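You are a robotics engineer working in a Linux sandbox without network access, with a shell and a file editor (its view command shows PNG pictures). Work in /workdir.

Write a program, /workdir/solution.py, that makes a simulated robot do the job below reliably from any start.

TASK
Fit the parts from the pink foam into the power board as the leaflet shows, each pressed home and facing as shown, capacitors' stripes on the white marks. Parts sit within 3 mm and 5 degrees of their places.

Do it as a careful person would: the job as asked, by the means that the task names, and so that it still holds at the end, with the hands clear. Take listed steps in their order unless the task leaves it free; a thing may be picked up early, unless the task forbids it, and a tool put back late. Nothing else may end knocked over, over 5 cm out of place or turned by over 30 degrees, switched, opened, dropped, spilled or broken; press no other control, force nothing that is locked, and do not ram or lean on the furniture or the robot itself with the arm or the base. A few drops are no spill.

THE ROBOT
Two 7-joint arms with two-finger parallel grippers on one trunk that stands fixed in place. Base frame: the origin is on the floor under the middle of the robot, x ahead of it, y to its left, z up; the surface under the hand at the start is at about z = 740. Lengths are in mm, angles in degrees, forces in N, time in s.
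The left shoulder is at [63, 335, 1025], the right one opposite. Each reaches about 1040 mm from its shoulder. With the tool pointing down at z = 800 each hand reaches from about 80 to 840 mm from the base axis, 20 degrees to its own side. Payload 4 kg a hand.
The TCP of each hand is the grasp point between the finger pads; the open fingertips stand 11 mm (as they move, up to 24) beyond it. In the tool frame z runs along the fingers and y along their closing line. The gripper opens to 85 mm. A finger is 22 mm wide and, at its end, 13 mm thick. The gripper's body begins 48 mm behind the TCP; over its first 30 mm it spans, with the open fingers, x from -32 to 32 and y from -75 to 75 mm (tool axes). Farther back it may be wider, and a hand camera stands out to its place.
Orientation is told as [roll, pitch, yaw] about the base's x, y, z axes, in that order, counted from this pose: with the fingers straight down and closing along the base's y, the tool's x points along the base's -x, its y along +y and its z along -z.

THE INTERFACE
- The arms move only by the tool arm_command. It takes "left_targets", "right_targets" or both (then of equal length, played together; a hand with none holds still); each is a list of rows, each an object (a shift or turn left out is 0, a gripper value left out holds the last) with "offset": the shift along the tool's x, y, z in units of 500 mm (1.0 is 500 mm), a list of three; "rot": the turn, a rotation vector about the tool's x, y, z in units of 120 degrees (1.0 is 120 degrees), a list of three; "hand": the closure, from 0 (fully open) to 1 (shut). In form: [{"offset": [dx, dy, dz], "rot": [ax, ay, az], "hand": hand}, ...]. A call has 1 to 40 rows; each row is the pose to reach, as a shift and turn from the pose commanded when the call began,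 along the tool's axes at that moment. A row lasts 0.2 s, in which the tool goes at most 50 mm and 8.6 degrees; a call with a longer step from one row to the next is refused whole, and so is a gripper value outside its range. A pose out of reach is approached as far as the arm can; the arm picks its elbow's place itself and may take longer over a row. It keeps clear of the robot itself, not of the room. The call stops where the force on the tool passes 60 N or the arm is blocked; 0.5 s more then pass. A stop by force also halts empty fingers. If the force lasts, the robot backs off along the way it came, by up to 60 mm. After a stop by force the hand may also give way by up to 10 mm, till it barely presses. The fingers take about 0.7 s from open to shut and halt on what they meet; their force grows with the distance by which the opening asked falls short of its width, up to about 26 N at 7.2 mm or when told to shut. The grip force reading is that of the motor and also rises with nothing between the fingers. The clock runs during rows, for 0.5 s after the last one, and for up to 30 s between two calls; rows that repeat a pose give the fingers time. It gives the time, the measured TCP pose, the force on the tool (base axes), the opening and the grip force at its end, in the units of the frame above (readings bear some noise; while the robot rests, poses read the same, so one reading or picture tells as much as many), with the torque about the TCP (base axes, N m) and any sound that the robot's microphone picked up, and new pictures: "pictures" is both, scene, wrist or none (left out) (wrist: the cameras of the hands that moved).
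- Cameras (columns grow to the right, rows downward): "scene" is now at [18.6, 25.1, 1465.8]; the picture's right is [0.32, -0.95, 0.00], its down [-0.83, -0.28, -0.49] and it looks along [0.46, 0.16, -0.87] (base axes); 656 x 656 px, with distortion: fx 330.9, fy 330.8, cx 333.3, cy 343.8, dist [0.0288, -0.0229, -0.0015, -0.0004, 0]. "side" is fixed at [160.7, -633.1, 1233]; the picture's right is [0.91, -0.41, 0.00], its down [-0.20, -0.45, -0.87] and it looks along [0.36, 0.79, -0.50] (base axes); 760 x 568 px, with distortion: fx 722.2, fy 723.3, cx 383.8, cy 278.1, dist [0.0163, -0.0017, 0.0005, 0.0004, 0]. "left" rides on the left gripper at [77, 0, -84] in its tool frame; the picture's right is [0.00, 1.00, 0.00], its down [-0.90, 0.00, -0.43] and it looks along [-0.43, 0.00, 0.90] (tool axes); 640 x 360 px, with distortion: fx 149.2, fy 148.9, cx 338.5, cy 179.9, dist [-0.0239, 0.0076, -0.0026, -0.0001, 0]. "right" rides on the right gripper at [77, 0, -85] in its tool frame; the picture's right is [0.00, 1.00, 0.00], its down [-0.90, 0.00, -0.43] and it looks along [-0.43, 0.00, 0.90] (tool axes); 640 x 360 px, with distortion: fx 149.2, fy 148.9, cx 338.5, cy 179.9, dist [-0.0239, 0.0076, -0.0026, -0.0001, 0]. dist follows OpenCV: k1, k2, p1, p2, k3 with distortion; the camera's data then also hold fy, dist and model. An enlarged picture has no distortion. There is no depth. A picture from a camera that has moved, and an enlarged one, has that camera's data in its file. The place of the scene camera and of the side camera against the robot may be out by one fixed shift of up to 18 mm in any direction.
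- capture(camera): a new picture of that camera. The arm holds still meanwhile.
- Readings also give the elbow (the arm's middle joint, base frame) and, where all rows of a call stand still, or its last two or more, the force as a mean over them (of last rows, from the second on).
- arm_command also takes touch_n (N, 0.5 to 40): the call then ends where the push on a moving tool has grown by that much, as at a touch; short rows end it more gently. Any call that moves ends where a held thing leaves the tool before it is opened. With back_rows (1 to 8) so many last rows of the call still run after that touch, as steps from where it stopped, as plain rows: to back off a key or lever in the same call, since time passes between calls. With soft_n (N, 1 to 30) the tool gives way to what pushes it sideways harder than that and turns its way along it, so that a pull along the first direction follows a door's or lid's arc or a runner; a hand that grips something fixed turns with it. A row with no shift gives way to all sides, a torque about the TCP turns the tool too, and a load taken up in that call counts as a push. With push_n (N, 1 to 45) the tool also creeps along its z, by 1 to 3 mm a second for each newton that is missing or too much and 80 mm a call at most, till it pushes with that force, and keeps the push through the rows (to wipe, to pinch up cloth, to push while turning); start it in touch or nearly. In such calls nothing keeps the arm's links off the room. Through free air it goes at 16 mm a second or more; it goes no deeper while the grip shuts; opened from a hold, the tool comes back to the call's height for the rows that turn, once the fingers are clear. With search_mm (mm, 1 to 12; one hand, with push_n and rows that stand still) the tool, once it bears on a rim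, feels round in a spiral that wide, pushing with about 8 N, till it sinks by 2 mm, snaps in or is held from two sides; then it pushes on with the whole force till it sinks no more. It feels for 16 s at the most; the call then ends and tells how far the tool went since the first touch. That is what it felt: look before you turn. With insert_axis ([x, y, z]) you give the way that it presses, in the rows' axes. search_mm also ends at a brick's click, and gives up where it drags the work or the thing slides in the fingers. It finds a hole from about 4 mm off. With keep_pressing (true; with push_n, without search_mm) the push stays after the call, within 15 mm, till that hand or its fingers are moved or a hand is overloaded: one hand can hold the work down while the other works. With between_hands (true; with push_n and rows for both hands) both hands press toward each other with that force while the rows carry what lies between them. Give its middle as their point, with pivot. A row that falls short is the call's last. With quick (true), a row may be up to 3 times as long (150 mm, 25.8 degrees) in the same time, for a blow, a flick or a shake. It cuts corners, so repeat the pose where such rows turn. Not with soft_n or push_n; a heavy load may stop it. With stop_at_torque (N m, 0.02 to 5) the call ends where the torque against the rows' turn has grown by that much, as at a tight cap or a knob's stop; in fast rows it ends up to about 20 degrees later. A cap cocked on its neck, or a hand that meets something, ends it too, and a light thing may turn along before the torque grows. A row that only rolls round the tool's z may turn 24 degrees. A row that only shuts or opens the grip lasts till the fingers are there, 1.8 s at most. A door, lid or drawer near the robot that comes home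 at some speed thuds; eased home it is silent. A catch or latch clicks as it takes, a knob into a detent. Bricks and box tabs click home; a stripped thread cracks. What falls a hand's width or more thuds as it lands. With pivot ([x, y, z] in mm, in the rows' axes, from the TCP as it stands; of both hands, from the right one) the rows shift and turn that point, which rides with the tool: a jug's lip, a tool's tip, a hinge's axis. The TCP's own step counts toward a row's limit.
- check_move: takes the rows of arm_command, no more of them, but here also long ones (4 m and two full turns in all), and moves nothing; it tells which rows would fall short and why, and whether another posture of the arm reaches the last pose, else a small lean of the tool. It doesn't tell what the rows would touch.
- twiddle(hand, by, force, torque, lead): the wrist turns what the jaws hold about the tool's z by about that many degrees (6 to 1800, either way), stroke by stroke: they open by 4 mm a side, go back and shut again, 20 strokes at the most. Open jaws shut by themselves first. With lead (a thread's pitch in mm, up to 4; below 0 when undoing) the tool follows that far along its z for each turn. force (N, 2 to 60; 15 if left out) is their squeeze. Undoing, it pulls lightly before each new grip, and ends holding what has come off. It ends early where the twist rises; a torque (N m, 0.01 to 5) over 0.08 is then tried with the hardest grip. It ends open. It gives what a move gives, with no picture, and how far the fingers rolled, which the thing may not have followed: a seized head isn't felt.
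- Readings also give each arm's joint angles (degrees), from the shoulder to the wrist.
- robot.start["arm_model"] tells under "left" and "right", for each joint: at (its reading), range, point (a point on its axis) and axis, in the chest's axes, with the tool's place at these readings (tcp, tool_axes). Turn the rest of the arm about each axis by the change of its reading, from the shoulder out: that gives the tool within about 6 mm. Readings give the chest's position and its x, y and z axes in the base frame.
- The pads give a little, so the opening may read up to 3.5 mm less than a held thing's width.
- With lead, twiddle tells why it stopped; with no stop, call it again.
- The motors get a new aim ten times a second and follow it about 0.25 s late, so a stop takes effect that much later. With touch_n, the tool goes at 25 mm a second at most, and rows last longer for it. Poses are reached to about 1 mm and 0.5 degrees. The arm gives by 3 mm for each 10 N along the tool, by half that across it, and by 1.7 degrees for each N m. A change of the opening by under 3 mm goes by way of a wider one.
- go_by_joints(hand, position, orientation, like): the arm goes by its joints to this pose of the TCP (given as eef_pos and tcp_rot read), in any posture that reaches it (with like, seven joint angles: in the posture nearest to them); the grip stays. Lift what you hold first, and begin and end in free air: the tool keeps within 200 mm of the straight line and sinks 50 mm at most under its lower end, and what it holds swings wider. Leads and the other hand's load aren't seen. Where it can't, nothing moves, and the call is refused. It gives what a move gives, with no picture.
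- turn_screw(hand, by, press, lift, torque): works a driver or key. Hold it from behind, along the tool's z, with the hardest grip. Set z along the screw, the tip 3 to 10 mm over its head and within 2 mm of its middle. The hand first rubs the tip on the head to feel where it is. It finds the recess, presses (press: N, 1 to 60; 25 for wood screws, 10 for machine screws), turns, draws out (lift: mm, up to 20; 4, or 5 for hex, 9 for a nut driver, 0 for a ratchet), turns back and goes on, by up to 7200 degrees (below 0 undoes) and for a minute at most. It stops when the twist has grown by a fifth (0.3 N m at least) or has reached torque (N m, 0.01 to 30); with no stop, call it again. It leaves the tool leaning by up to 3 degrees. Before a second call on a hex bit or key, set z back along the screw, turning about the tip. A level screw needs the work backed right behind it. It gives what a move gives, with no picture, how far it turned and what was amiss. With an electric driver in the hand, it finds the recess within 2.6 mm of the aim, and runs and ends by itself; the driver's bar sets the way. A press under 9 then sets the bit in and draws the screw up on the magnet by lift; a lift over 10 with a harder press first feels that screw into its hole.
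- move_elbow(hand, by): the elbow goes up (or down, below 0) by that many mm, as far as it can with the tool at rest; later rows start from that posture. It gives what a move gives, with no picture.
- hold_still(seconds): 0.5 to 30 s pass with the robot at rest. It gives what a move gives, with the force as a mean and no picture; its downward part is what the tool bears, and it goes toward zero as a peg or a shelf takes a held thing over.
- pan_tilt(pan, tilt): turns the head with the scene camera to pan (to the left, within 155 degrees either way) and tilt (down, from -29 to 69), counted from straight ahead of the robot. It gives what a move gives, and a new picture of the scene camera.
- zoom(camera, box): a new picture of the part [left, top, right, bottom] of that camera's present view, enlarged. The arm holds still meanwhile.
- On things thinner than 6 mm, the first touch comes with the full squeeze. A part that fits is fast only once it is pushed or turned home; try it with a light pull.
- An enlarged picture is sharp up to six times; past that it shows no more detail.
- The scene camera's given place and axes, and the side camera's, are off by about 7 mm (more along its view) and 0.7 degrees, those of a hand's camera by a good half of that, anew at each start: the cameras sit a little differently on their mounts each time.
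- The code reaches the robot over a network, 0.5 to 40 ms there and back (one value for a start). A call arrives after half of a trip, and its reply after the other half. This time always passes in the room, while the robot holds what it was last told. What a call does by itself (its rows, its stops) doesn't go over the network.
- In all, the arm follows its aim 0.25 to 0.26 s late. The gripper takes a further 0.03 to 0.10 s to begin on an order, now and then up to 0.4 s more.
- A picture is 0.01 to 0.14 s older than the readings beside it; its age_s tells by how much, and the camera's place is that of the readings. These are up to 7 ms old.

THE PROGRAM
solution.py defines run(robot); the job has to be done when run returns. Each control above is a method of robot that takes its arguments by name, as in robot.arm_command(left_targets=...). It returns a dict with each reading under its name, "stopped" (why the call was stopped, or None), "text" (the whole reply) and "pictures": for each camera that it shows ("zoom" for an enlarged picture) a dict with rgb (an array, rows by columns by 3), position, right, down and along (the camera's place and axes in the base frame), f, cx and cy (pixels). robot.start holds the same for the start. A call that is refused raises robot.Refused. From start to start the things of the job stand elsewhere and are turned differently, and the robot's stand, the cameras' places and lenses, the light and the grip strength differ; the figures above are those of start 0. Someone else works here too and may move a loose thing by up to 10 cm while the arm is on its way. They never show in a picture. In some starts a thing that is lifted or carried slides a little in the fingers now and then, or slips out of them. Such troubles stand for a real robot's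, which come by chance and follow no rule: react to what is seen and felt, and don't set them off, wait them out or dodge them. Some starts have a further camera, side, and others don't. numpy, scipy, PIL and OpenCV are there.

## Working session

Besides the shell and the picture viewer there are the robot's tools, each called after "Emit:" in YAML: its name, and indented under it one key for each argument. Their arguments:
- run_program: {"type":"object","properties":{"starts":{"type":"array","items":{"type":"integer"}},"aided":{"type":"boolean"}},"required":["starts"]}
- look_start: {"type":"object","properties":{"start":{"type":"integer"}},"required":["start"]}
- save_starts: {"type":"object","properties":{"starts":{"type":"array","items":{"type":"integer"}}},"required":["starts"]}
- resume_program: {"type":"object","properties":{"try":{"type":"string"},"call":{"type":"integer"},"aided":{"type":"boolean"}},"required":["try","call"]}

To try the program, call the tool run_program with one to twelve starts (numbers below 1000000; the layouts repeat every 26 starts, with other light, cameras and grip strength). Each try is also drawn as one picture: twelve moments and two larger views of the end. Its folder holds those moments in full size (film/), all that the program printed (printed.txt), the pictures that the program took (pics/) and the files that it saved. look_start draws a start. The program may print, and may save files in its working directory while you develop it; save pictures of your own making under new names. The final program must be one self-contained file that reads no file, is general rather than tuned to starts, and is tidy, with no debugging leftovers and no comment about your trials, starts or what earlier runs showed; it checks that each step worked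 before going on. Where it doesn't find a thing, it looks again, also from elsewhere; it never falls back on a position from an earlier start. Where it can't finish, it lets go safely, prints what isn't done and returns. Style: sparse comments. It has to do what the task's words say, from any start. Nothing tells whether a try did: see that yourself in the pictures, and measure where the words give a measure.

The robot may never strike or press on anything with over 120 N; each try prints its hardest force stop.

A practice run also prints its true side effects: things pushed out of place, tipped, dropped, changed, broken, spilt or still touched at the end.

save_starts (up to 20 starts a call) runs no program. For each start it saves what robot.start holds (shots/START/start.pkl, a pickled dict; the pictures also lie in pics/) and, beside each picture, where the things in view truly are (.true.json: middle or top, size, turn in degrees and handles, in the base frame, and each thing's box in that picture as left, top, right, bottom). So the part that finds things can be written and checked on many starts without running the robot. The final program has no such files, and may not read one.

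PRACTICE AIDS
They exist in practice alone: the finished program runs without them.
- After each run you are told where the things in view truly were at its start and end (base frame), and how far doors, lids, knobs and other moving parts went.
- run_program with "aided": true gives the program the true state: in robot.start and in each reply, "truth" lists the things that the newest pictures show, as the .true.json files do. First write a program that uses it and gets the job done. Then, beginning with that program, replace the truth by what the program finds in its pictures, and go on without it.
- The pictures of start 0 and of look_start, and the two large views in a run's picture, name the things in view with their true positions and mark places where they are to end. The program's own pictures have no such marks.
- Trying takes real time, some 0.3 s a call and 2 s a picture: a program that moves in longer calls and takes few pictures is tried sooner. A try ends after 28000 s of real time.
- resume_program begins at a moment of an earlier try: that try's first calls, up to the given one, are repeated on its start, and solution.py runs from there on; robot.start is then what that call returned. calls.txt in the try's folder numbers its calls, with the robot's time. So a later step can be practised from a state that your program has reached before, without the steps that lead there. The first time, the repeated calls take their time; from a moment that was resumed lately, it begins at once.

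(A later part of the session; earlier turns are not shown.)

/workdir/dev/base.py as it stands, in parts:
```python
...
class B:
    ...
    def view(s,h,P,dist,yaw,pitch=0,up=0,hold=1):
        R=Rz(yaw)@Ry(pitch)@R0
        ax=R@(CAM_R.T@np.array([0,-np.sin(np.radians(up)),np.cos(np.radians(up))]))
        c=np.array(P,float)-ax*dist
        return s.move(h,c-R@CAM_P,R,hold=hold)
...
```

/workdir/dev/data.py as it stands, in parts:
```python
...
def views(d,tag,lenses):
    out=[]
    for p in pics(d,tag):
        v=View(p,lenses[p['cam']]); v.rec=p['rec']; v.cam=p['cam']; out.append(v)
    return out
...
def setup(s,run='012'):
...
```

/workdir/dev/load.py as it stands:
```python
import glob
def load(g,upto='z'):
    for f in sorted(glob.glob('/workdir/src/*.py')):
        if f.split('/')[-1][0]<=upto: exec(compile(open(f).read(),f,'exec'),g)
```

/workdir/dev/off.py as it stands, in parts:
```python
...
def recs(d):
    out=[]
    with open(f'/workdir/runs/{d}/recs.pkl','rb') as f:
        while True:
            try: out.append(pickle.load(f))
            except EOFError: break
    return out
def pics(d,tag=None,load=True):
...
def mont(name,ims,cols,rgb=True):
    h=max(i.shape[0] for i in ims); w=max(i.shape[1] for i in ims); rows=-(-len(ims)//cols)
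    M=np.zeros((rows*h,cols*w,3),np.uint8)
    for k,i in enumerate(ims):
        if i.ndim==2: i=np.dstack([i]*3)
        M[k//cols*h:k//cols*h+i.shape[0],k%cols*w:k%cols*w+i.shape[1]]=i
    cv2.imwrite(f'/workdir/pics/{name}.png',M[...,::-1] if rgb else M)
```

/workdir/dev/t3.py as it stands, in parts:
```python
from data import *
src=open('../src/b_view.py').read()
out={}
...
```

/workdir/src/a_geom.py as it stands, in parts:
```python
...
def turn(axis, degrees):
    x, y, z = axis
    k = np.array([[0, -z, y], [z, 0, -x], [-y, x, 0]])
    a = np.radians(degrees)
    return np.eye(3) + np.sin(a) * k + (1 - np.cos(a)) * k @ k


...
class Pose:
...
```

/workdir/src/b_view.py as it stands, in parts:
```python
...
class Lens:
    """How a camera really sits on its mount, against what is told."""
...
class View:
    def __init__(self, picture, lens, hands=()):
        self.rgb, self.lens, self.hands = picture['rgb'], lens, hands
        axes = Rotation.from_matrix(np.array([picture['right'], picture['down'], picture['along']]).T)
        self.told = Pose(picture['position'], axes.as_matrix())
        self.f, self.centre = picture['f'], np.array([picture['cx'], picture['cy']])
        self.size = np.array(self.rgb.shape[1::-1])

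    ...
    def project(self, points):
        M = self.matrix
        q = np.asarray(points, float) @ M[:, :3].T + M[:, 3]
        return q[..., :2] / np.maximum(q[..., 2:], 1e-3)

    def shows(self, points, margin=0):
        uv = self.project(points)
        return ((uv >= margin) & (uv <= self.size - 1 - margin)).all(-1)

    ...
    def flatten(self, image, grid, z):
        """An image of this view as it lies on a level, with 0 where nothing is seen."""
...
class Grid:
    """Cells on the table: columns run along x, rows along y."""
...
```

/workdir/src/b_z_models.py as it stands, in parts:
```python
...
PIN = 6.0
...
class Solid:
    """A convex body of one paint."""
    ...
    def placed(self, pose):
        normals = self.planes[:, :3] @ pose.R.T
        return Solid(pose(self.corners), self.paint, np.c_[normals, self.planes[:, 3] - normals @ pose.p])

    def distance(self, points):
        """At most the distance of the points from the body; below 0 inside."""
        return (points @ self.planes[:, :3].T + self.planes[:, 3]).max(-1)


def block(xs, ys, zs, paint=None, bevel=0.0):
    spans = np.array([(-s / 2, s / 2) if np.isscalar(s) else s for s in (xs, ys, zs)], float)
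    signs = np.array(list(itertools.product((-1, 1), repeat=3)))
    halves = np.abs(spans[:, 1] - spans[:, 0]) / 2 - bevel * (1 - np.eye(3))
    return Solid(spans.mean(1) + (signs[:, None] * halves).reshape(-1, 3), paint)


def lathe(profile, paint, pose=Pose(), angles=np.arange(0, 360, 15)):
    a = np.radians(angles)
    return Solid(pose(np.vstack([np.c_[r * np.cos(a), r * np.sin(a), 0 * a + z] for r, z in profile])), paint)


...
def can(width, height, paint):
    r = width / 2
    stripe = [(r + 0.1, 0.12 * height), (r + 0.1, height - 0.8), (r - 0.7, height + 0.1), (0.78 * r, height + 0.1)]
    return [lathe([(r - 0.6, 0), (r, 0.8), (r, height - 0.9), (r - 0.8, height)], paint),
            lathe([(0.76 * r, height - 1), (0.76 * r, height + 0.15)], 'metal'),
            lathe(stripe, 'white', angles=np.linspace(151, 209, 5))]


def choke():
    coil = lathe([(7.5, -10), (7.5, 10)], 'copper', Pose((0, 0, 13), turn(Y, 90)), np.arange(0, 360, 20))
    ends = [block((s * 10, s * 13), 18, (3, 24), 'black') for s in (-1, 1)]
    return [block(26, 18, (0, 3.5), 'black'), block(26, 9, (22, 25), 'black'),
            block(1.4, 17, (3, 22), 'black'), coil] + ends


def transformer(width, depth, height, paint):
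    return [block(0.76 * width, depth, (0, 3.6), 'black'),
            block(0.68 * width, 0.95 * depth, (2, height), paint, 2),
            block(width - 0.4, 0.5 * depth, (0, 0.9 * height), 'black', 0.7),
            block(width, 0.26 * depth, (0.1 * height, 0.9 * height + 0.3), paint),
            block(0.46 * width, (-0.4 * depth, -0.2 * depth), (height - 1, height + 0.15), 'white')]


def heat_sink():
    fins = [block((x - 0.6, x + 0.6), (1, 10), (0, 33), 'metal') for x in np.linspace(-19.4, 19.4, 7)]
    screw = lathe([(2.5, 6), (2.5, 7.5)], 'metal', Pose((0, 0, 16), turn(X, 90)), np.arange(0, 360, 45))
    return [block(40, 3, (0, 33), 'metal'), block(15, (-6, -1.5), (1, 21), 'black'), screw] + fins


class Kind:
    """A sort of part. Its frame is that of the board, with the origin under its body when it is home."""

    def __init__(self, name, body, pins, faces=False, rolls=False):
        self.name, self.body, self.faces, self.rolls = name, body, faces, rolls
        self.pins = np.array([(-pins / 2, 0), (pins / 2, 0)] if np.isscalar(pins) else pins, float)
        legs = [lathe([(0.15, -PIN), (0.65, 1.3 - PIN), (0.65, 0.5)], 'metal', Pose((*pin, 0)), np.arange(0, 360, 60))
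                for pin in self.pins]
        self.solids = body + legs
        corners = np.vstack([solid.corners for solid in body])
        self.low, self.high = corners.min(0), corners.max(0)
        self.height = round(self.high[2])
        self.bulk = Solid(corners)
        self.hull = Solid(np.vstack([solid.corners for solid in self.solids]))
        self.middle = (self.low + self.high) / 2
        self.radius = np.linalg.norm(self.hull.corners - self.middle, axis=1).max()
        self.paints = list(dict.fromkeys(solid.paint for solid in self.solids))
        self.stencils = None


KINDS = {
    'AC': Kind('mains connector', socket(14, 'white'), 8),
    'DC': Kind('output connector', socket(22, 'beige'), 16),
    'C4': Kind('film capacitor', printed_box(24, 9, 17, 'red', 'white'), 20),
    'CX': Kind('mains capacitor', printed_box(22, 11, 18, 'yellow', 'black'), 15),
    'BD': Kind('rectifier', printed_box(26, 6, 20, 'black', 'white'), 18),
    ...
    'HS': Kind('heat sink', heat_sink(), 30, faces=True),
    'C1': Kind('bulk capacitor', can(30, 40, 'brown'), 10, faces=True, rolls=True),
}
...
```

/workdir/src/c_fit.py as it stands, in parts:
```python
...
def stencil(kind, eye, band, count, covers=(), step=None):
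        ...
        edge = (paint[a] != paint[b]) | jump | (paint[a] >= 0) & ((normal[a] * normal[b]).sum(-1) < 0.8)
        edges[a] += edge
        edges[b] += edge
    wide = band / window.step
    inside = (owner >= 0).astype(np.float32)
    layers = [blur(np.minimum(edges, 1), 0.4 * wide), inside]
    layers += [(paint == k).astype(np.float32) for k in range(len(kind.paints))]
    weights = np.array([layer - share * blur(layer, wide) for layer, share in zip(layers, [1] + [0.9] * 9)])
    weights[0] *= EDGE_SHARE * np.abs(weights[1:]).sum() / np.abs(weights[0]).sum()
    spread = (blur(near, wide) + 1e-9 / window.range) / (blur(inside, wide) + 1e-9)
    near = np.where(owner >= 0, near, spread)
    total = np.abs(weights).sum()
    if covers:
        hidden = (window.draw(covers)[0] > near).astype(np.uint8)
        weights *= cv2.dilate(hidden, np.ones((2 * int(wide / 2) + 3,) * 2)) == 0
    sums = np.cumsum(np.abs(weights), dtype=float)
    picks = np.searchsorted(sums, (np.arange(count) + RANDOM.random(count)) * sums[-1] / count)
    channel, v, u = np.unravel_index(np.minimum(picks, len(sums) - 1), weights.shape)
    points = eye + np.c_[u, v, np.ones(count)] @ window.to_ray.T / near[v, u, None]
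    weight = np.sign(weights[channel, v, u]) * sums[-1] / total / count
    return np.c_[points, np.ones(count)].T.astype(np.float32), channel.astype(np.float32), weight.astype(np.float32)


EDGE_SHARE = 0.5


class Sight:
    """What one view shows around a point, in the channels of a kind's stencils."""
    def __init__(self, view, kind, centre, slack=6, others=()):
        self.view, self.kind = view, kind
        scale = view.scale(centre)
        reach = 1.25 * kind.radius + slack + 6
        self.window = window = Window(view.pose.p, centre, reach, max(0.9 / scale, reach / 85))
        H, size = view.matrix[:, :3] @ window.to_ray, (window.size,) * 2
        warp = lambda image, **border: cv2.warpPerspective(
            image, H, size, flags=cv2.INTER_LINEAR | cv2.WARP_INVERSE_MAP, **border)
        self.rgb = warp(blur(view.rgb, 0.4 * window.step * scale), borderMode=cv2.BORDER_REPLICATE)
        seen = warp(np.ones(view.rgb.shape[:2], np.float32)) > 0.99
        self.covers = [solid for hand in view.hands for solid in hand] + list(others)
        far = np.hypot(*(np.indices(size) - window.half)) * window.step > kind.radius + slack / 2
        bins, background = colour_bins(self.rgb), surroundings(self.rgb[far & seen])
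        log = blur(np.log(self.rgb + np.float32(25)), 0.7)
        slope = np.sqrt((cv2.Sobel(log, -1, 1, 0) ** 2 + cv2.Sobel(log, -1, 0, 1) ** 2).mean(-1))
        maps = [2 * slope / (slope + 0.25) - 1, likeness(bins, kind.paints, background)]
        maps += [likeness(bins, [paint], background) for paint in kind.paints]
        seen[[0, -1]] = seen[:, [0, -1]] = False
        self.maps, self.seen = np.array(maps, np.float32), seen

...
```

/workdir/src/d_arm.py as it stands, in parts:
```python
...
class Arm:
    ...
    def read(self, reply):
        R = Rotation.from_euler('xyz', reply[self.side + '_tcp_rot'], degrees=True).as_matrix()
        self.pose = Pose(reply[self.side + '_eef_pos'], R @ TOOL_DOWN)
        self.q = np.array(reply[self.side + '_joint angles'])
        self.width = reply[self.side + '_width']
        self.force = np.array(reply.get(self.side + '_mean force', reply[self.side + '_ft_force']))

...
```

View /workdir/pics/a.png

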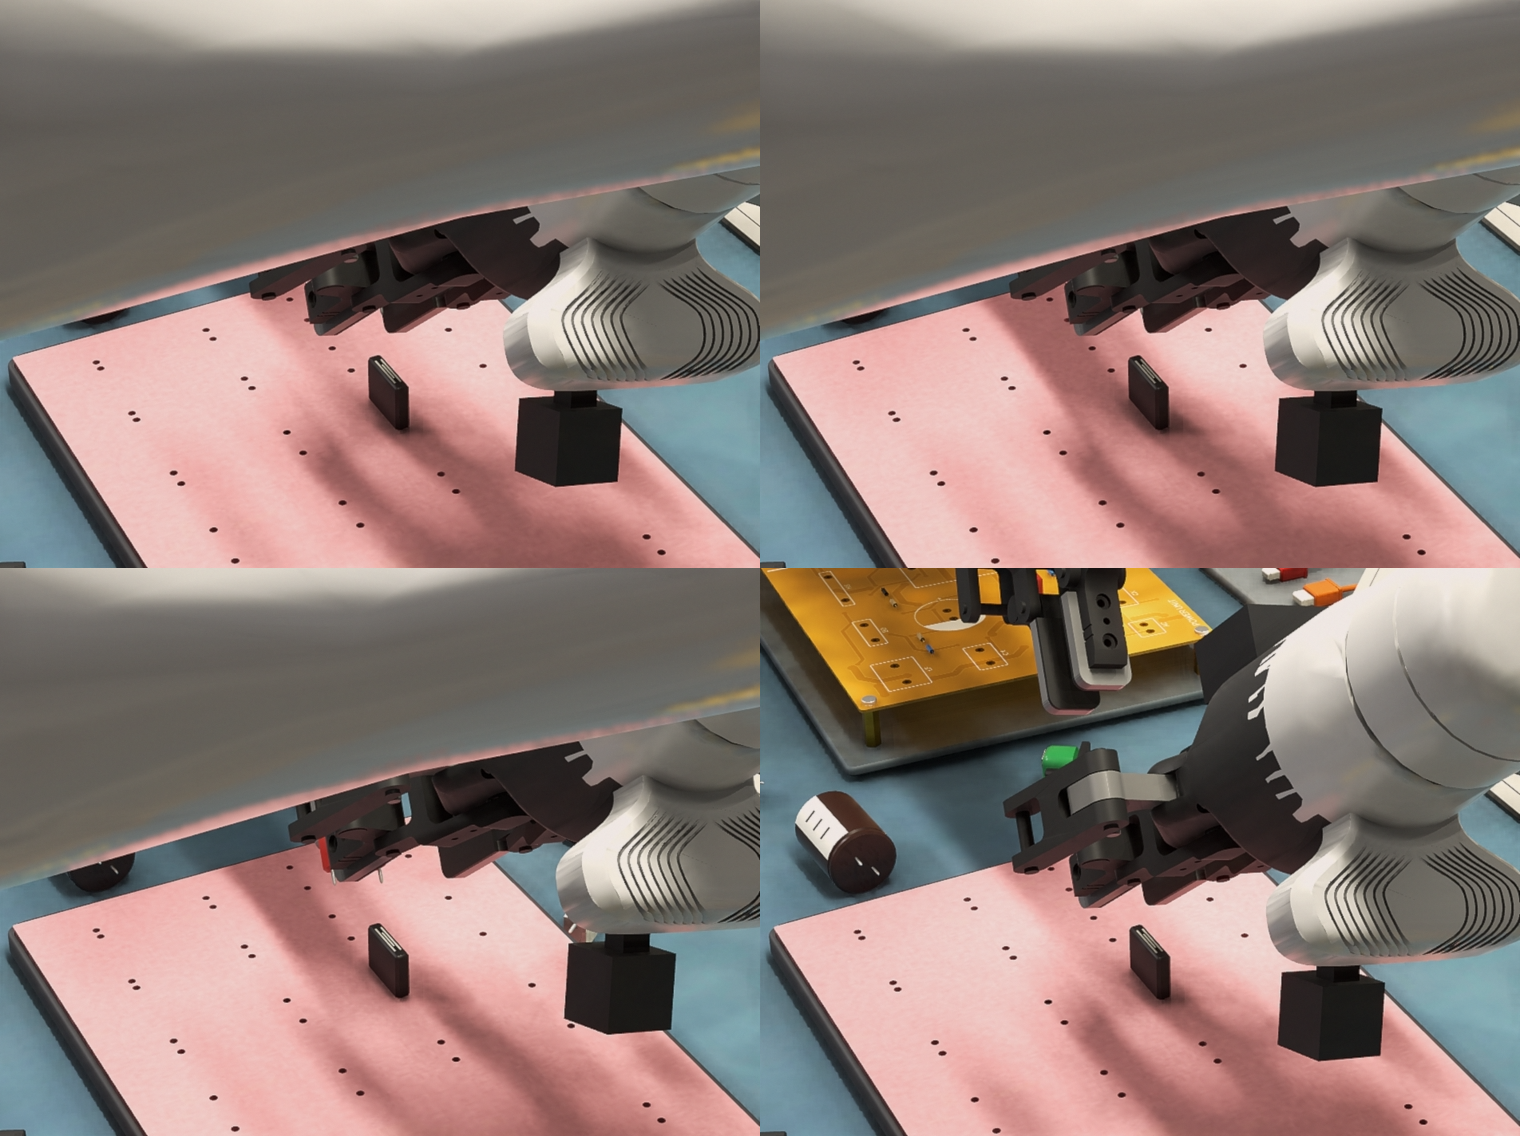

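View /workdir/pics/b.png

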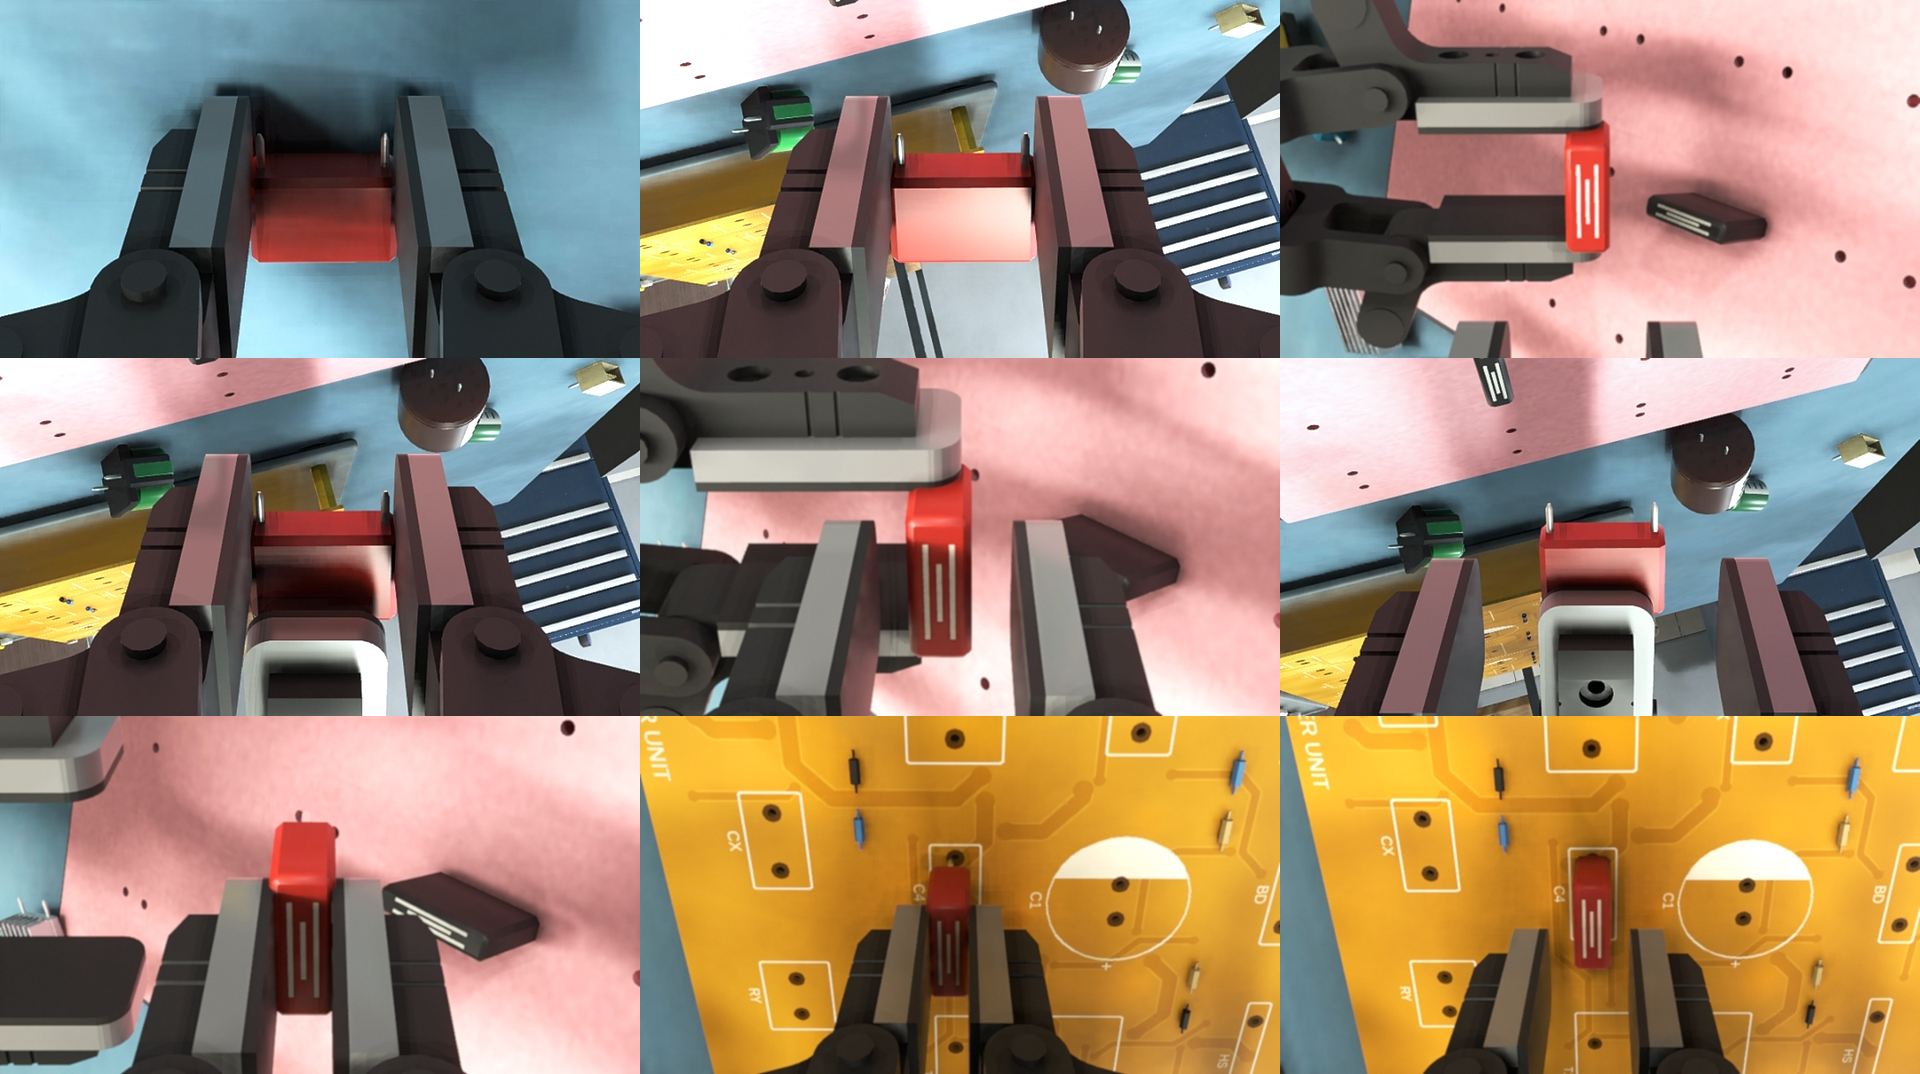

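```bash
cd /workdir; cat > dev/t7.py <<'E'
from data import *
def tip(w): return 11+np.sqrt(57.5**2-(w/2-5.5)**2)-44
def hand(w):
    t=tip(w); h=w/2; out=[]
    for s in(-1,1):
        out+=[block(22,(s*h,s*(h+7.5)),(t-38,t)),block(15,(s*(h+7),s*(h+14)),(t-40,t-5)),
          Solid([(x,s*y,z) for x in(-14,14) for y,z in((h+2,t-38),(h+17,t-36),(h+36,t-62),(55,-80),(5,-80),(5,-60))])]
    out+=[block(74,84,(-150,-50)),block((55,105),44,(-125,-80)),block((0,100),100,(-190,-140))]
    return out
R=recs('010_start27'); P=pics('010_start27'); last=None; st={}
for r in R:
    if r.get('left_eef_pos') is not None: last=r
    st[r['n']]=last
def pose(r,s): return Pose(r[s+'_eef_pos'],Rotation.from_euler('xyz',r[s+'_tcp_rot'],degrees=True).as_matrix()@TOOL_DOWN)
def draw(p,solids):
    v=View(p,Lens()); im=p['rgb'].copy()
    for s in solids:
        uv=v.project(s.corners)
        if np.abs(uv).max()<5000: cv2.polylines(im,[cv2.convexHull(uv.astype(np.int32))],True,(255,0,255),1)
    return im
A=[];B=[]
for p in P:
    r=st[p['rec']['n']]
    S=[s.placed(pose(r,h)) for h in('left','right') for s in hand(r[h+'_width'])]
    if p['cam']=='side': A.append(cv2.resize(draw(p,S),(760,568)))
    elif p['rec']['n'] in (6,11,16,22,23,34): B.append(draw(p,[s for k,s in enumerate(S) if k%9<6]))
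mont('a',A[3:7],2); mont('b',B,3)
E
python3 dev/t7.py
```

```text
(no output)
```

View /workdir/pics/a.png

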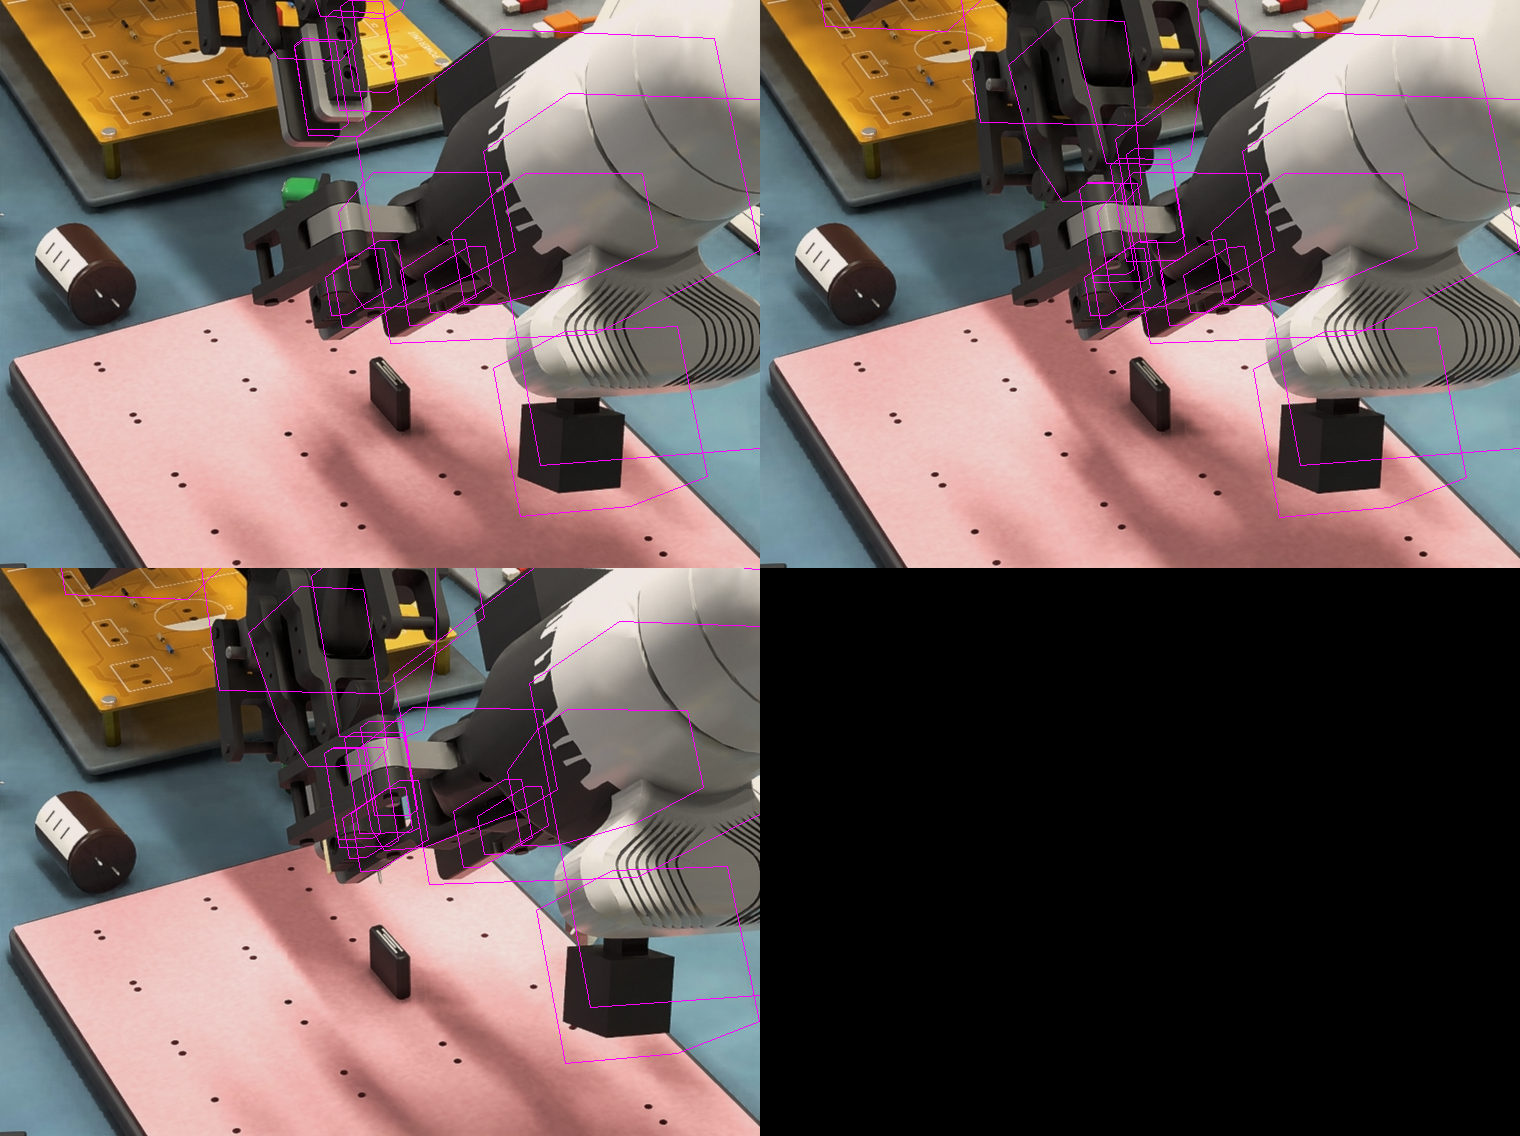

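View /workdir/pics/b.png

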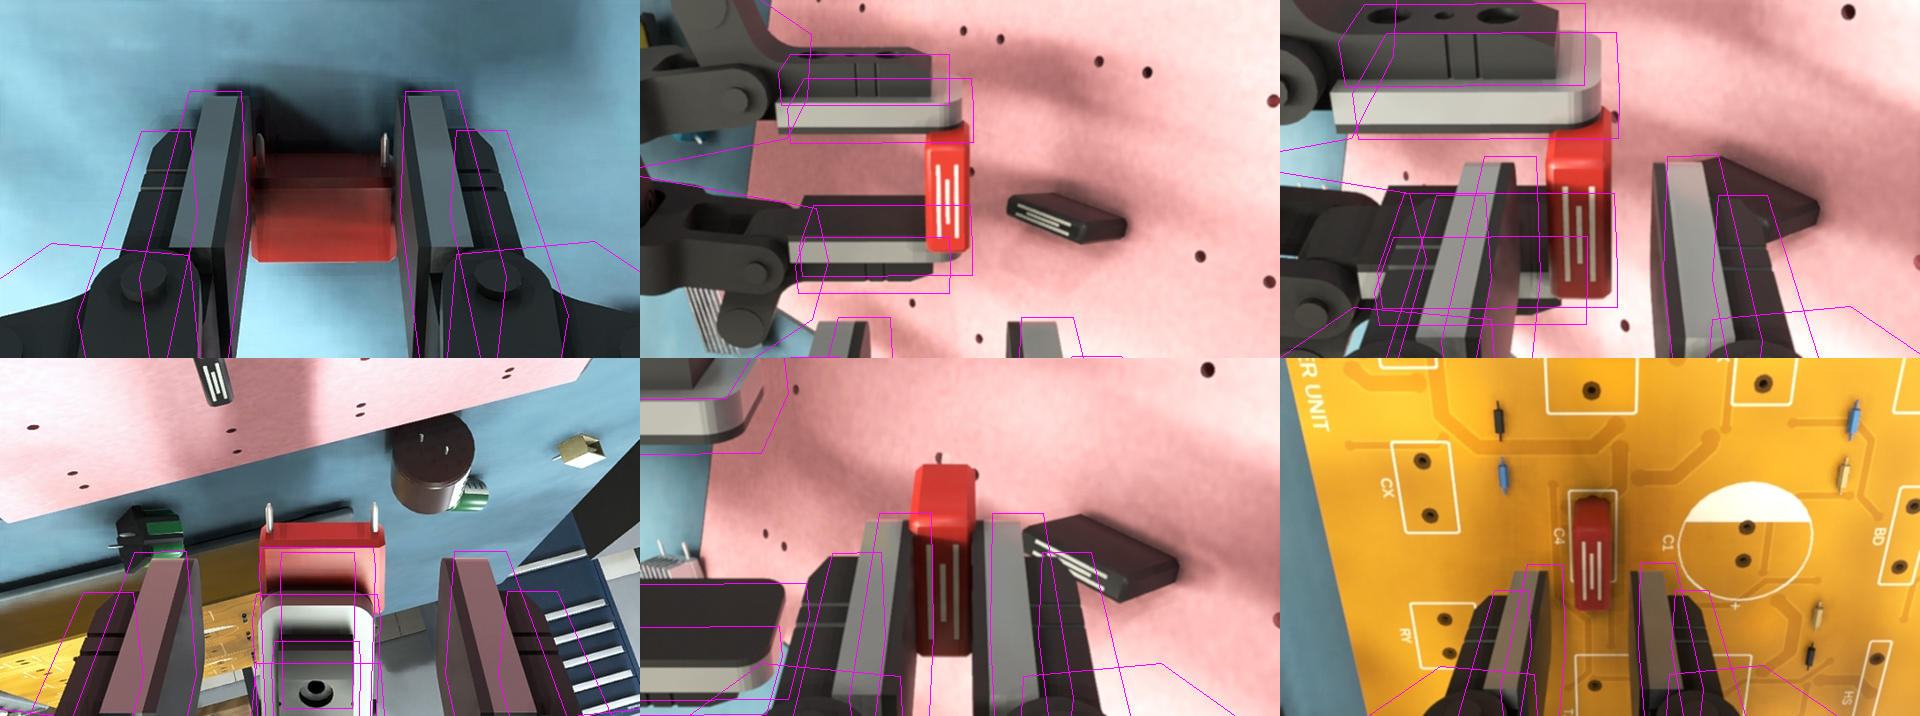

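```bash
cd /workdir; cat > dev/t8.py <<'E'
from data import *
def pose(r,s): return Pose(r[s+'_eef_pos'],Rotation.from_euler('xyz',r[s+'_tcp_rot'],degrees=True).as_matrix()@TOOL_DOWN)
S=[block(74,76,(-150,-50)),block((64,102),32,(-115,-76)),block((0,80),96,(-185,-135)),block((-85,-30),60,(-145,-95)),block(22,(42.5,50),(-27,11)),block(22,(-42.5,-50),(-27,11))]
A=[]
for s in range(26):
    st=pickle.load(open(f'/workdir/shots/{s}/start.pkl','rb'))
    if 'side' not in st['pictures']: continue
    p=st['pictures']['side']; v=View(p,Lens())
    for h in('right','left'):
        T=pose(st,h); c=v.project(T([0,0,-90]))
        if not v.shows(T([0,0,-130]),40): continue
        im=cv2.resize(p['rgb'],None,fx=2,fy=2,interpolation=cv2.INTER_CUBIC)
        for b in S: cv2.polylines(im,[cv2.convexHull((v.project(T(b.corners))*2).astype(np.int32))],True,(255,0,255),1)
        A.append(cv2.getRectSubPix(im,(500,500),(float(c[0]*2),float(c[1]*2))))
print(len(A)); mont('a',A[:8],4)
E
python3 dev/t8.py
```

```text
6
```

View /workdir/pics/a.png

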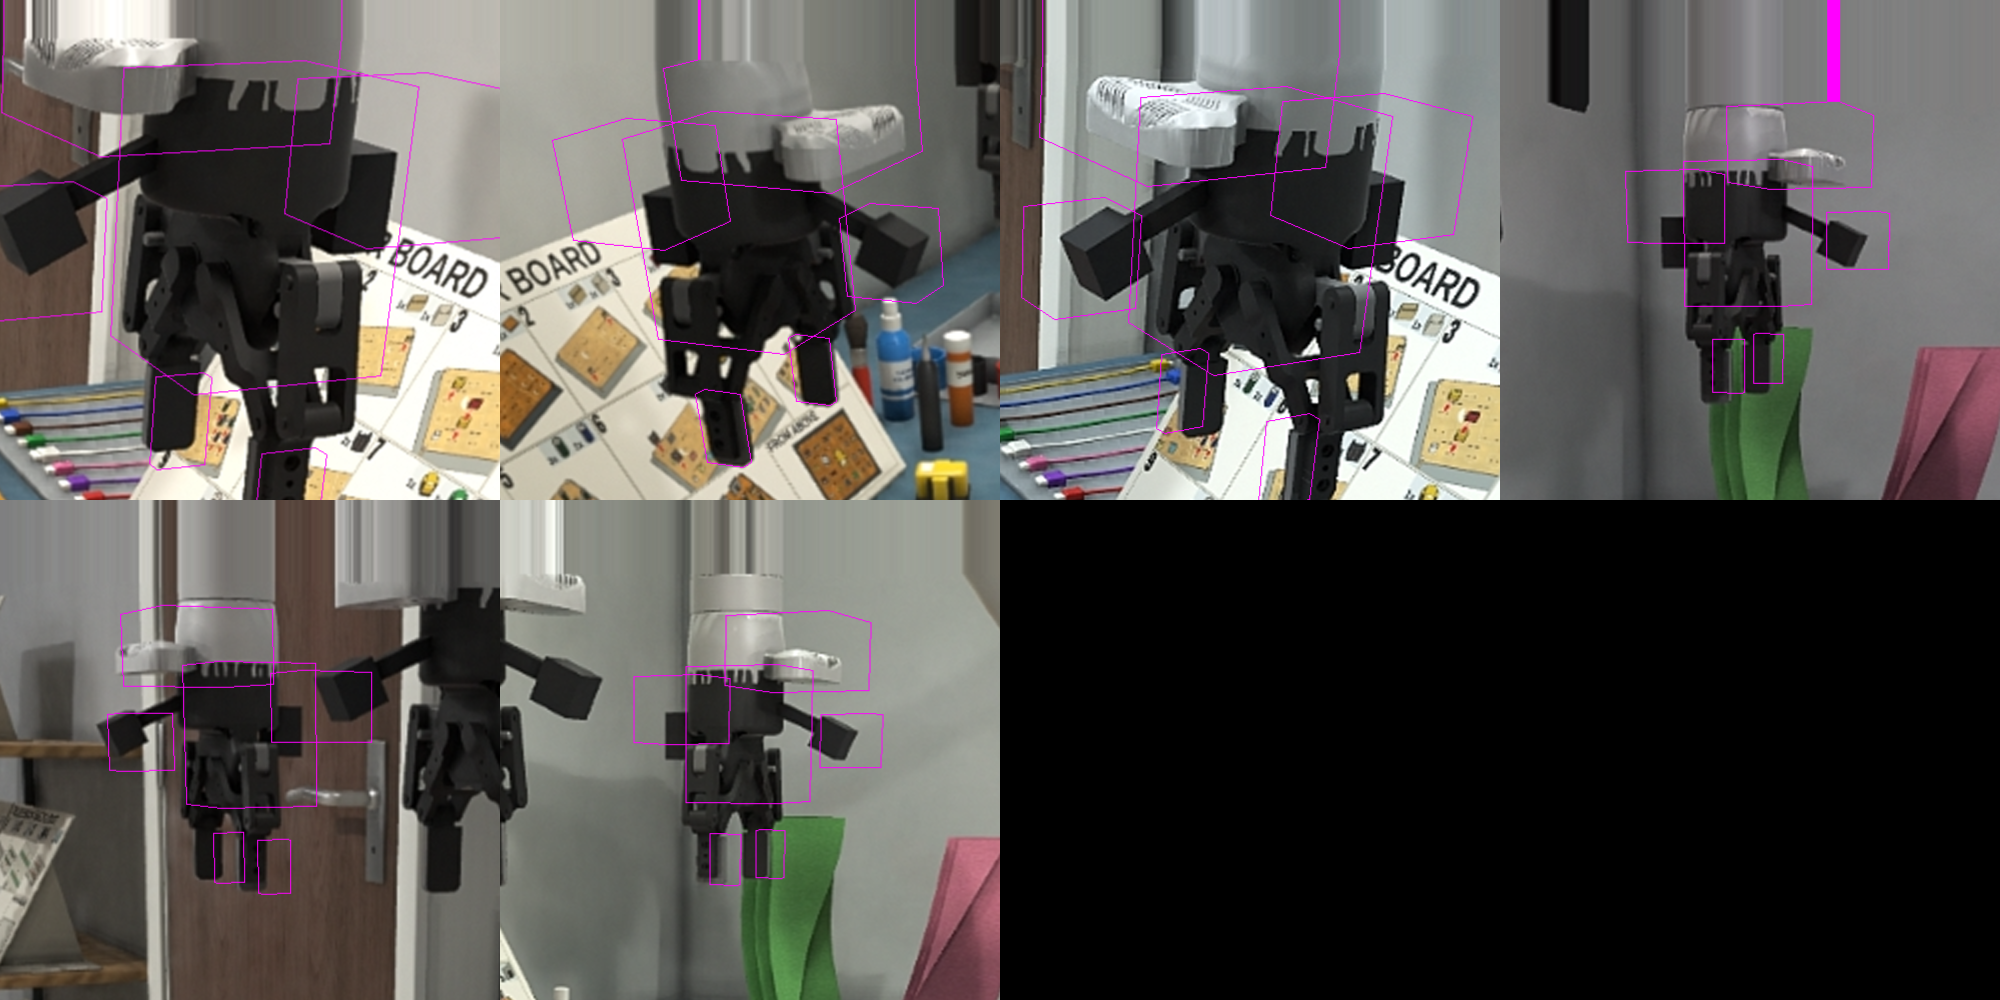

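```bash
cd /workdir; ls shots/0 shots/0/pics; python3 - <<'E'
import sys; sys.path.insert(0,'/workdir/dev')
from data import *
import json
print(open('/workdir/shots/0/pics/000_scene.true.json').read()[:900])
for s in range(26):
    T={}
    for f in glob.glob(f'/workdir/shots/{s}/pics/*.true.json'):
        j=json.load(open(f)); j=j['things'] if isinstance(j,dict) else j
        for t in j: T[t['name'],tuple(t.get('centre',t.get('top',[0])))]=t
    b=[t for t in T.values() if 'board' in t['name']][0]; r=[t for t in T.values() if 'rect' in t['name']]
    yaw=b.get('turn',b.get('yaw',0)); B=Pose(b['centre'],turn(Z,yaw))
    d=[np.hypot(*(B([x,y,0])[:2]-[63,335])) for st in STEPS for _,x,y in st]
    print(s,b['centre'],yaw,'slots %.0f..%.0f'%(min(d),max(d)),r[0]['centre'] if r else None)
E
```

```text
shots/0:
pics
start.pkl

shots/0/pics:
000_left.json
000_left.png
000_left.true.json
000_right.json
000_right.png
000_right.true.json
000_scene.json
000_scene.png
000_scene.true.json
000_side.json
000_side.png
000_side.true.json
{"time_s": 0.0, "things": [{"name": "bare power board", "centre": [434.0, 380.0, 755.0], "size": [274.0, 204.0, 30.0], "yaw": -143.0, "tilt": 0, "foot_top_z": [740.0, 770.0], "box": [210, 267, 304, 368]}, {"name": "mains connector", "centre": [585.0, 54.0, 745.0], "size": [14.0, 10.0, 19.0], "yaw": -49.0, "tilt": 90, "foot_top_z": [740.0, 750.0]}, {"name": "output connector", "centre": [291.0, 69.0, 745.0], "size": [22.0, 10.0, 19.0], "yaw": -157.0, "tilt": 90, "foot_top_z": [740.0, 750.0], "box": [345, 392, 354, 403]}, {"name": "mains capacitor", "centre": [356.0, -155.0, 759.0], "size": [22.0, 11.0, 24.0], "yaw": -28.0, "tilt": 3, "foot_top_z": [747.0, 772.0], "box": [447, 395, 459, 407]}, {"name": "mains capacitor", "centre": [554.0, 177.0, 745.0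], "size": [22.0, 11.0, 24.0], "yaw": -67.0, "tilt": 90, "foot_top_z": [740.0, 751.0], "box": [336, 297, 345, 305]}, {"name": "film capacitor
0 [434.0, 380.0, 755.0] -143.0 slots 254..490 [443.0, 5.0, 760.0]
1 [507.0, 209.0, 755.0] 87.0 slots 389..552 [443.0, -145.0, 760.0]
2 [459.0, 258.0, 755.0] 74.0 slots 340..484 [443.0, -95.0, 760.0]
3 [423.0, 320.0, 755.0] -173.0 slots 254..469 [443.0, -45.0, 760.0]
4 [459.0, 293.0, 755.0] 95.0 slots 329..487 [493.0, -95.0, 760.0]
5 [455.0, 186.0, 755.0] -84.0 slots 324..510 [443.0, -145.0, 760.0]
6 [373.0, 259.0, 755.0] -88.0 slots 246..403 [393.0, -45.0, 760.0]
7 [409.0, 297.0, 755.0] -174.0 slots 238..459 [393.0, -45.0, 760.0]
8 [400.0, 240.0, 755.0] -16.0 slots 253..456 [393.0, -95.0, 760.0]
9 [661.0, 229.0, 755.0] -72.0 slots 508..698 [643.0, -145.0, 760.0]
10 [348.0, 244.0, 755.0] 0.0 slots 189..416 [393.0, -95.0, 760.0]
11 [353.0, 250.0, 755.0] -107.0 slots 241..378 [393.0, -95.0, 760.0]
12 [486.0, 295.0, 755.0] 161.0 slots 319..541 [493.0, -95.0, 760.0]
13 [420.0, 337.0, 755.0] -90.0 slots 296..431 [443.0, 5.0, 760.0]
14 [493.0, 188.0, 755.0] -1.0 slots 343..571 [493.0, -45.0, 760.0]
15 [532.0, 276.0, 755.0] -178.0 slots 365..581 [493.0, 5.0, 760.0]
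16 [562.0, 257.0, 755.0] -113.0 slots 428..594 [593.0, -95.0, 760.0]
17 [417.0, 298.0, 755.0] -90.0 slots 293..431 [443.0, -45.0, 760.0]
18 [423.0, 250.0, 755.0] -90.0 slots 299..451 [443.0, -45.0, 760.0]
19 [565.0, 333.0, 755.0] 102.0 slots 430..591 [543.0, -45.0, 760.0]
20 [414.0, 175.0, 755.0] -88.0 slots 292..476 [444.0, -145.0, 760.0]
21 [440.0, 300.0, 755.0] -96.0 slots 317..452 [393.0, -95.0, 760.0]
22 [487.0, 248.0, 755.0] 66.0 slots 361..522 [494.0, -95.0, 760.0]
23 [504.0, 301.0, 755.0] 98.0 slots 371..532 [493.0, -95.0, 760.0]
24 [407.0, 124.0, 755.0] -88.0 slots 299..497 [443.0, -195.0, 760.0]
25 [465.0, 327.0, 755.0] 110.0 slots 321..502 [443.0, -45.0, 760.0]
```

```bash
cd /workdir; python3 - <<'E'
s=open('src/b_z_models.py').read()
a=s.index('def choke():'); b=s.index('KINDS = {')
new='''def choke():
    coil = lathe([(8.6, -9.5), (8.6, 9.5)], 'copper', Pose((0, 0, 12.6), turn(Y, 90)), np.arange(0, 360, 20))
    ends = [block((s * 9, s * 13), 18, (3, 23.5), 'black') for s in (-1, 1)]
    return ends + [block(26, 18, (0, 4.3), 'black'), block(26, 6.8, (21, 25), 'black'),
                   block(1.4, 17.8, (3, 21.7), 'black'), coil]


def transformer(width, depth, height, paint):
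    return [block(0.645 * width, 0.91 * depth, (2, height), paint, 1.6 + width / 36),
            block(0.74 * width, depth, (0, 3.6 + width / 36), 'black'),
            block(width - 0.4, 0.5 * depth, (0, 0.885 * height), 'black', 0.7),
            block(width, 0.26 * depth, (0.13 * height, 0.885 * height + 0.3), paint),
            block(0.44 * width, (-0.38 * depth, -0.165 * depth), (height - 1, height + 0.15), 'white')]


def heat_sink():
    fins = [block((x - 0.55, x + 0.55), (1, 9.3), (0, 33), 'metal') for x in np.linspace(-19.3, 19.3, 7)]
    screw = lathe([(2.3, 5.5), (2.3, 7.2)], 'metal', Pose((0, 0, 17.6), turn(X, 90)), np.arange(0, 360, 45))
    return [block(39.7, (-1, 1.6), (0, 33), 'metal'), block(15, (-6, -1), (2, 22.5), 'black'), screw] + fins


def skin(solids, step):
    """Points spread over the outside of some solids."""
    points = []
    for solid in solids:
        low, high = solid.corners.min(0), solid.corners.max(0)
        ticks = [np.linspace(a, b, int((b - a) / step) + 2) for a, b in zip(low, high)]
        lattice = np.stack(np.meshgrid(*ticks), -1).reshape(-1, 3)
        out = lattice @ solid.planes[:, :3].T + solid.planes[:, 3]
        lattice -= out.max(1, keepdims=True) * solid.planes[out.argmax(1), :3]
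        points.append(lattice[(np.abs(out.max(1)) < 0.5 * step) & (solid.distance(lattice) < 0.3)])
    points = np.vstack(points)
    return points[np.min([solid.distance(points) for solid in solids], 0) > -0.2]


class Kind:
    """A sort of part. Its frame is that of the board, with the origin under its body when it is home."""

    def __init__(self, name, body, pins, faces=False, rolls=False):
        self.name, self.faces, self.rolls = name, faces, rolls
        self.pins = np.array([(-pins / 2, 0), (pins / 2, 0)] if np.isscalar(pins) else pins, float)
        legs = [lathe([(0.15, -PIN), (0.65, 1.3 - PIN), (0.65, 0.5)], 'metal', Pose((*pin, 0)), np.arange(0, 360, 60))
                for pin in self.pins]
        self.solids = body + legs
        corners = np.vstack([solid.corners for solid in body])
        self.low, self.high = corners.min(0), corners.max(0)
        self.height = round(self.high[2])
        self.hull = Solid(np.vstack([solid.corners for solid in self.solids]))
        self.middle = (self.low + self.high) / 2
        self.radius = np.linalg.norm(self.hull.corners - self.middle, axis=1).max()
        self.paints = list(dict.fromkeys(solid.paint for solid in self.solids))
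        self.skin = skin(self.solids, 1.4)
        self.stencils = None


'''
s=s[:a]+new+s[b:]
s=s.replace("can(30, 40, 'brown')","can(29.7, 40, 'brown')")
s+='''

def fingertip(opening):
    """How far the fingers reach beyond the TCP."""
    return np.sqrt(57.5 ** 2 - (opening / 2 - 5.5) ** 2) - 33


def hand_boxes(opening, width=None):
    """The spans in x, y and z of the pieces of a hand, while it closes from the opening to the width."""
    width = opening if width is None else width
    inner, outer, tip = width / 2, opening / 2, fingertip(width)
    finger = [(11, inner, outer + 7.5, tip - 38, tip), (8, outer + 7, outer + 13.5, tip - 40, tip - 5),
              (14, inner + 2, outer + 18, tip - 50, tip - 36), (20, 0, outer + 35, -80, tip - 45)]
    boxes = [((-x, x), sorted((s * a, s * b)), (back, front)) for x, a, b, back, front in finger for s in (-1, 1)]
    boxes += [((-38, 38), (-42, 42), (-140, -48)), ((30, 98), (-14, 14), (-130, -72)),
              ((-58, -30), (-25, 25), (-120, -75)), ((-45, 82), (-48, 48), (-170, -138)),
              ((-50, 50), (-50, 50), (-330, -170))]
    return np.array(boxes, float)


def hand_solids(opening):
    return [block(*box) for box in hand_boxes(opening)[:9]]


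def hand_points(opening, boxes=np.s_[:], step=9):
    points = []
    for box in hand_boxes(opening)[boxes]:
        ticks = [np.linspace(a, b, int((b - a) / (step if box[2, 1] > -100 else 3 * step)) + 2) for a, b in box]
        lattice = np.stack(np.meshgrid(*ticks), -1).reshape(-1, 3)
        points.append(lattice[(lattice[..., None] == box).any((1, 2))])
    return np.vstack(points)
'''
open('src/b_z_models.py','w').write(s)

s=open('src/b_view.py').read()
s=s.replace("def __init__(self, picture, lens, hands=()):\n        self.rgb, self.lens, self.hands = picture['rgb'], lens, hands","def __init__(self, picture, lens, covers=()):\n        self.rgb, self.lens, self.covers = picture['rgb'], lens, list(covers)")
open('src/b_view.py','w').write(s)
s=open('src/c_fit.py').read()
s=s.replace("self.covers = [solid for hand in view.hands for solid in hand] + list(others)","self.covers = view.covers + list(others)")
s=s.replace("""        hidden = (window.draw(covers)[0] > near).astype(np.uint8)
""","""        front, cover, _ = window.draw(covers)
        clutter = np.array([solid.paint != 'ground' for solid in covers] + [False])[cover]
        hidden = ((front > near) | clutter & (owner < 0)).astype(np.uint8)
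""")
s=s.replace("EDGE_SHARE * ","0.5 * ").replace("EDGE_SHARE = 0.5\n\n\n","")
open('src/c_fit.py','w').write(s)
E
cat > dev/t9.py <<'E'
from data import *
t=time.time()
for n,k in KINDS.items(): print(n,len(k.skin),k.paints,k.low,k.high,end=' | ')
print(len(hand_points(30)))
ims=[]
for s in (1,9,16,20):
    d,T,L,F,O=setup(s); V=views(d,'survey',L); g=Grid(F+[0,50,0],(380,560),1.5)
    acc=np.zeros(g.shape+(3,)); w=np.zeros(g.shape)
    for v in V:
        f=v.flatten(v.rgb.astype(np.float32),g,740); m=v.flatten(np.ones(v.rgb.shape[:2],np.float32),g,740)>.99
        ww=m*np.exp(-np.linalg.norm(g.points(740)-v.pose.p,axis=-1)/8); acc+=f*ww[...,None]; w+=ww
    ims.append(np.rot90((acc/np.maximum(w,1e-99)[...,None]).astype(np.uint8),1)[:,::-1].copy())
mont('a',ims,2)
E
OMP_NUM_THREADS=1 python3 dev/t9.py
```

```text
AC 1050 ['white', 'metal'] [-7. -5.  0.] [ 7.  5. 13.] | DC 1328 ['beige', 'metal'] [-11.  -5.   0.] [11.  5. 13.] | C4 1006 ['red', 'white', 'metal'] [-12.   -4.5   0. ] [12.   4.5 17.1] | CX 982 ['yellow', 'black', 'metal'] [-11.   -5.5   0. ] [11.   5.5 18.1] | BD 1022 ['black', 'white', 'metal'] [-13.  -3.   0.] [13.   3.  20.1] | RY 1240 ['cyan', 'white', 'metal'] [-10.   -7.5   0. ] [10.   7.5 20.1] | C2 1157 ['green', 'metal', 'white'] [-8.1 -8.   0. ] [ 8.    8.   25.15] | C3 915 ['blue', 'metal', 'white'] [-6.6 -6.5  0. ] [ 6.5   6.5  21.15] | LF 2554 ['black', 'copper', 'metal'] [-13.  -9.   0.] [13.  9. 25.] | T1 5705 ['yellow', 'black', 'white', 'metal'] [-22. -24.   0.] [22.   24.   32.15] | T2 1821 ['green', 'black', 'white', 'metal'] [-11.5 -11.    0. ] [11.5  11.   20.15] | HS 4301 ['metal', 'black'] [-19.85  -7.2    0.  ] [19.85  9.3  33.  ] | C1 3432 ['brown', 'metal', 'white'] [-14.95 -14.85   0.  ] [14.85 14.85 40.15] | 1884
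```

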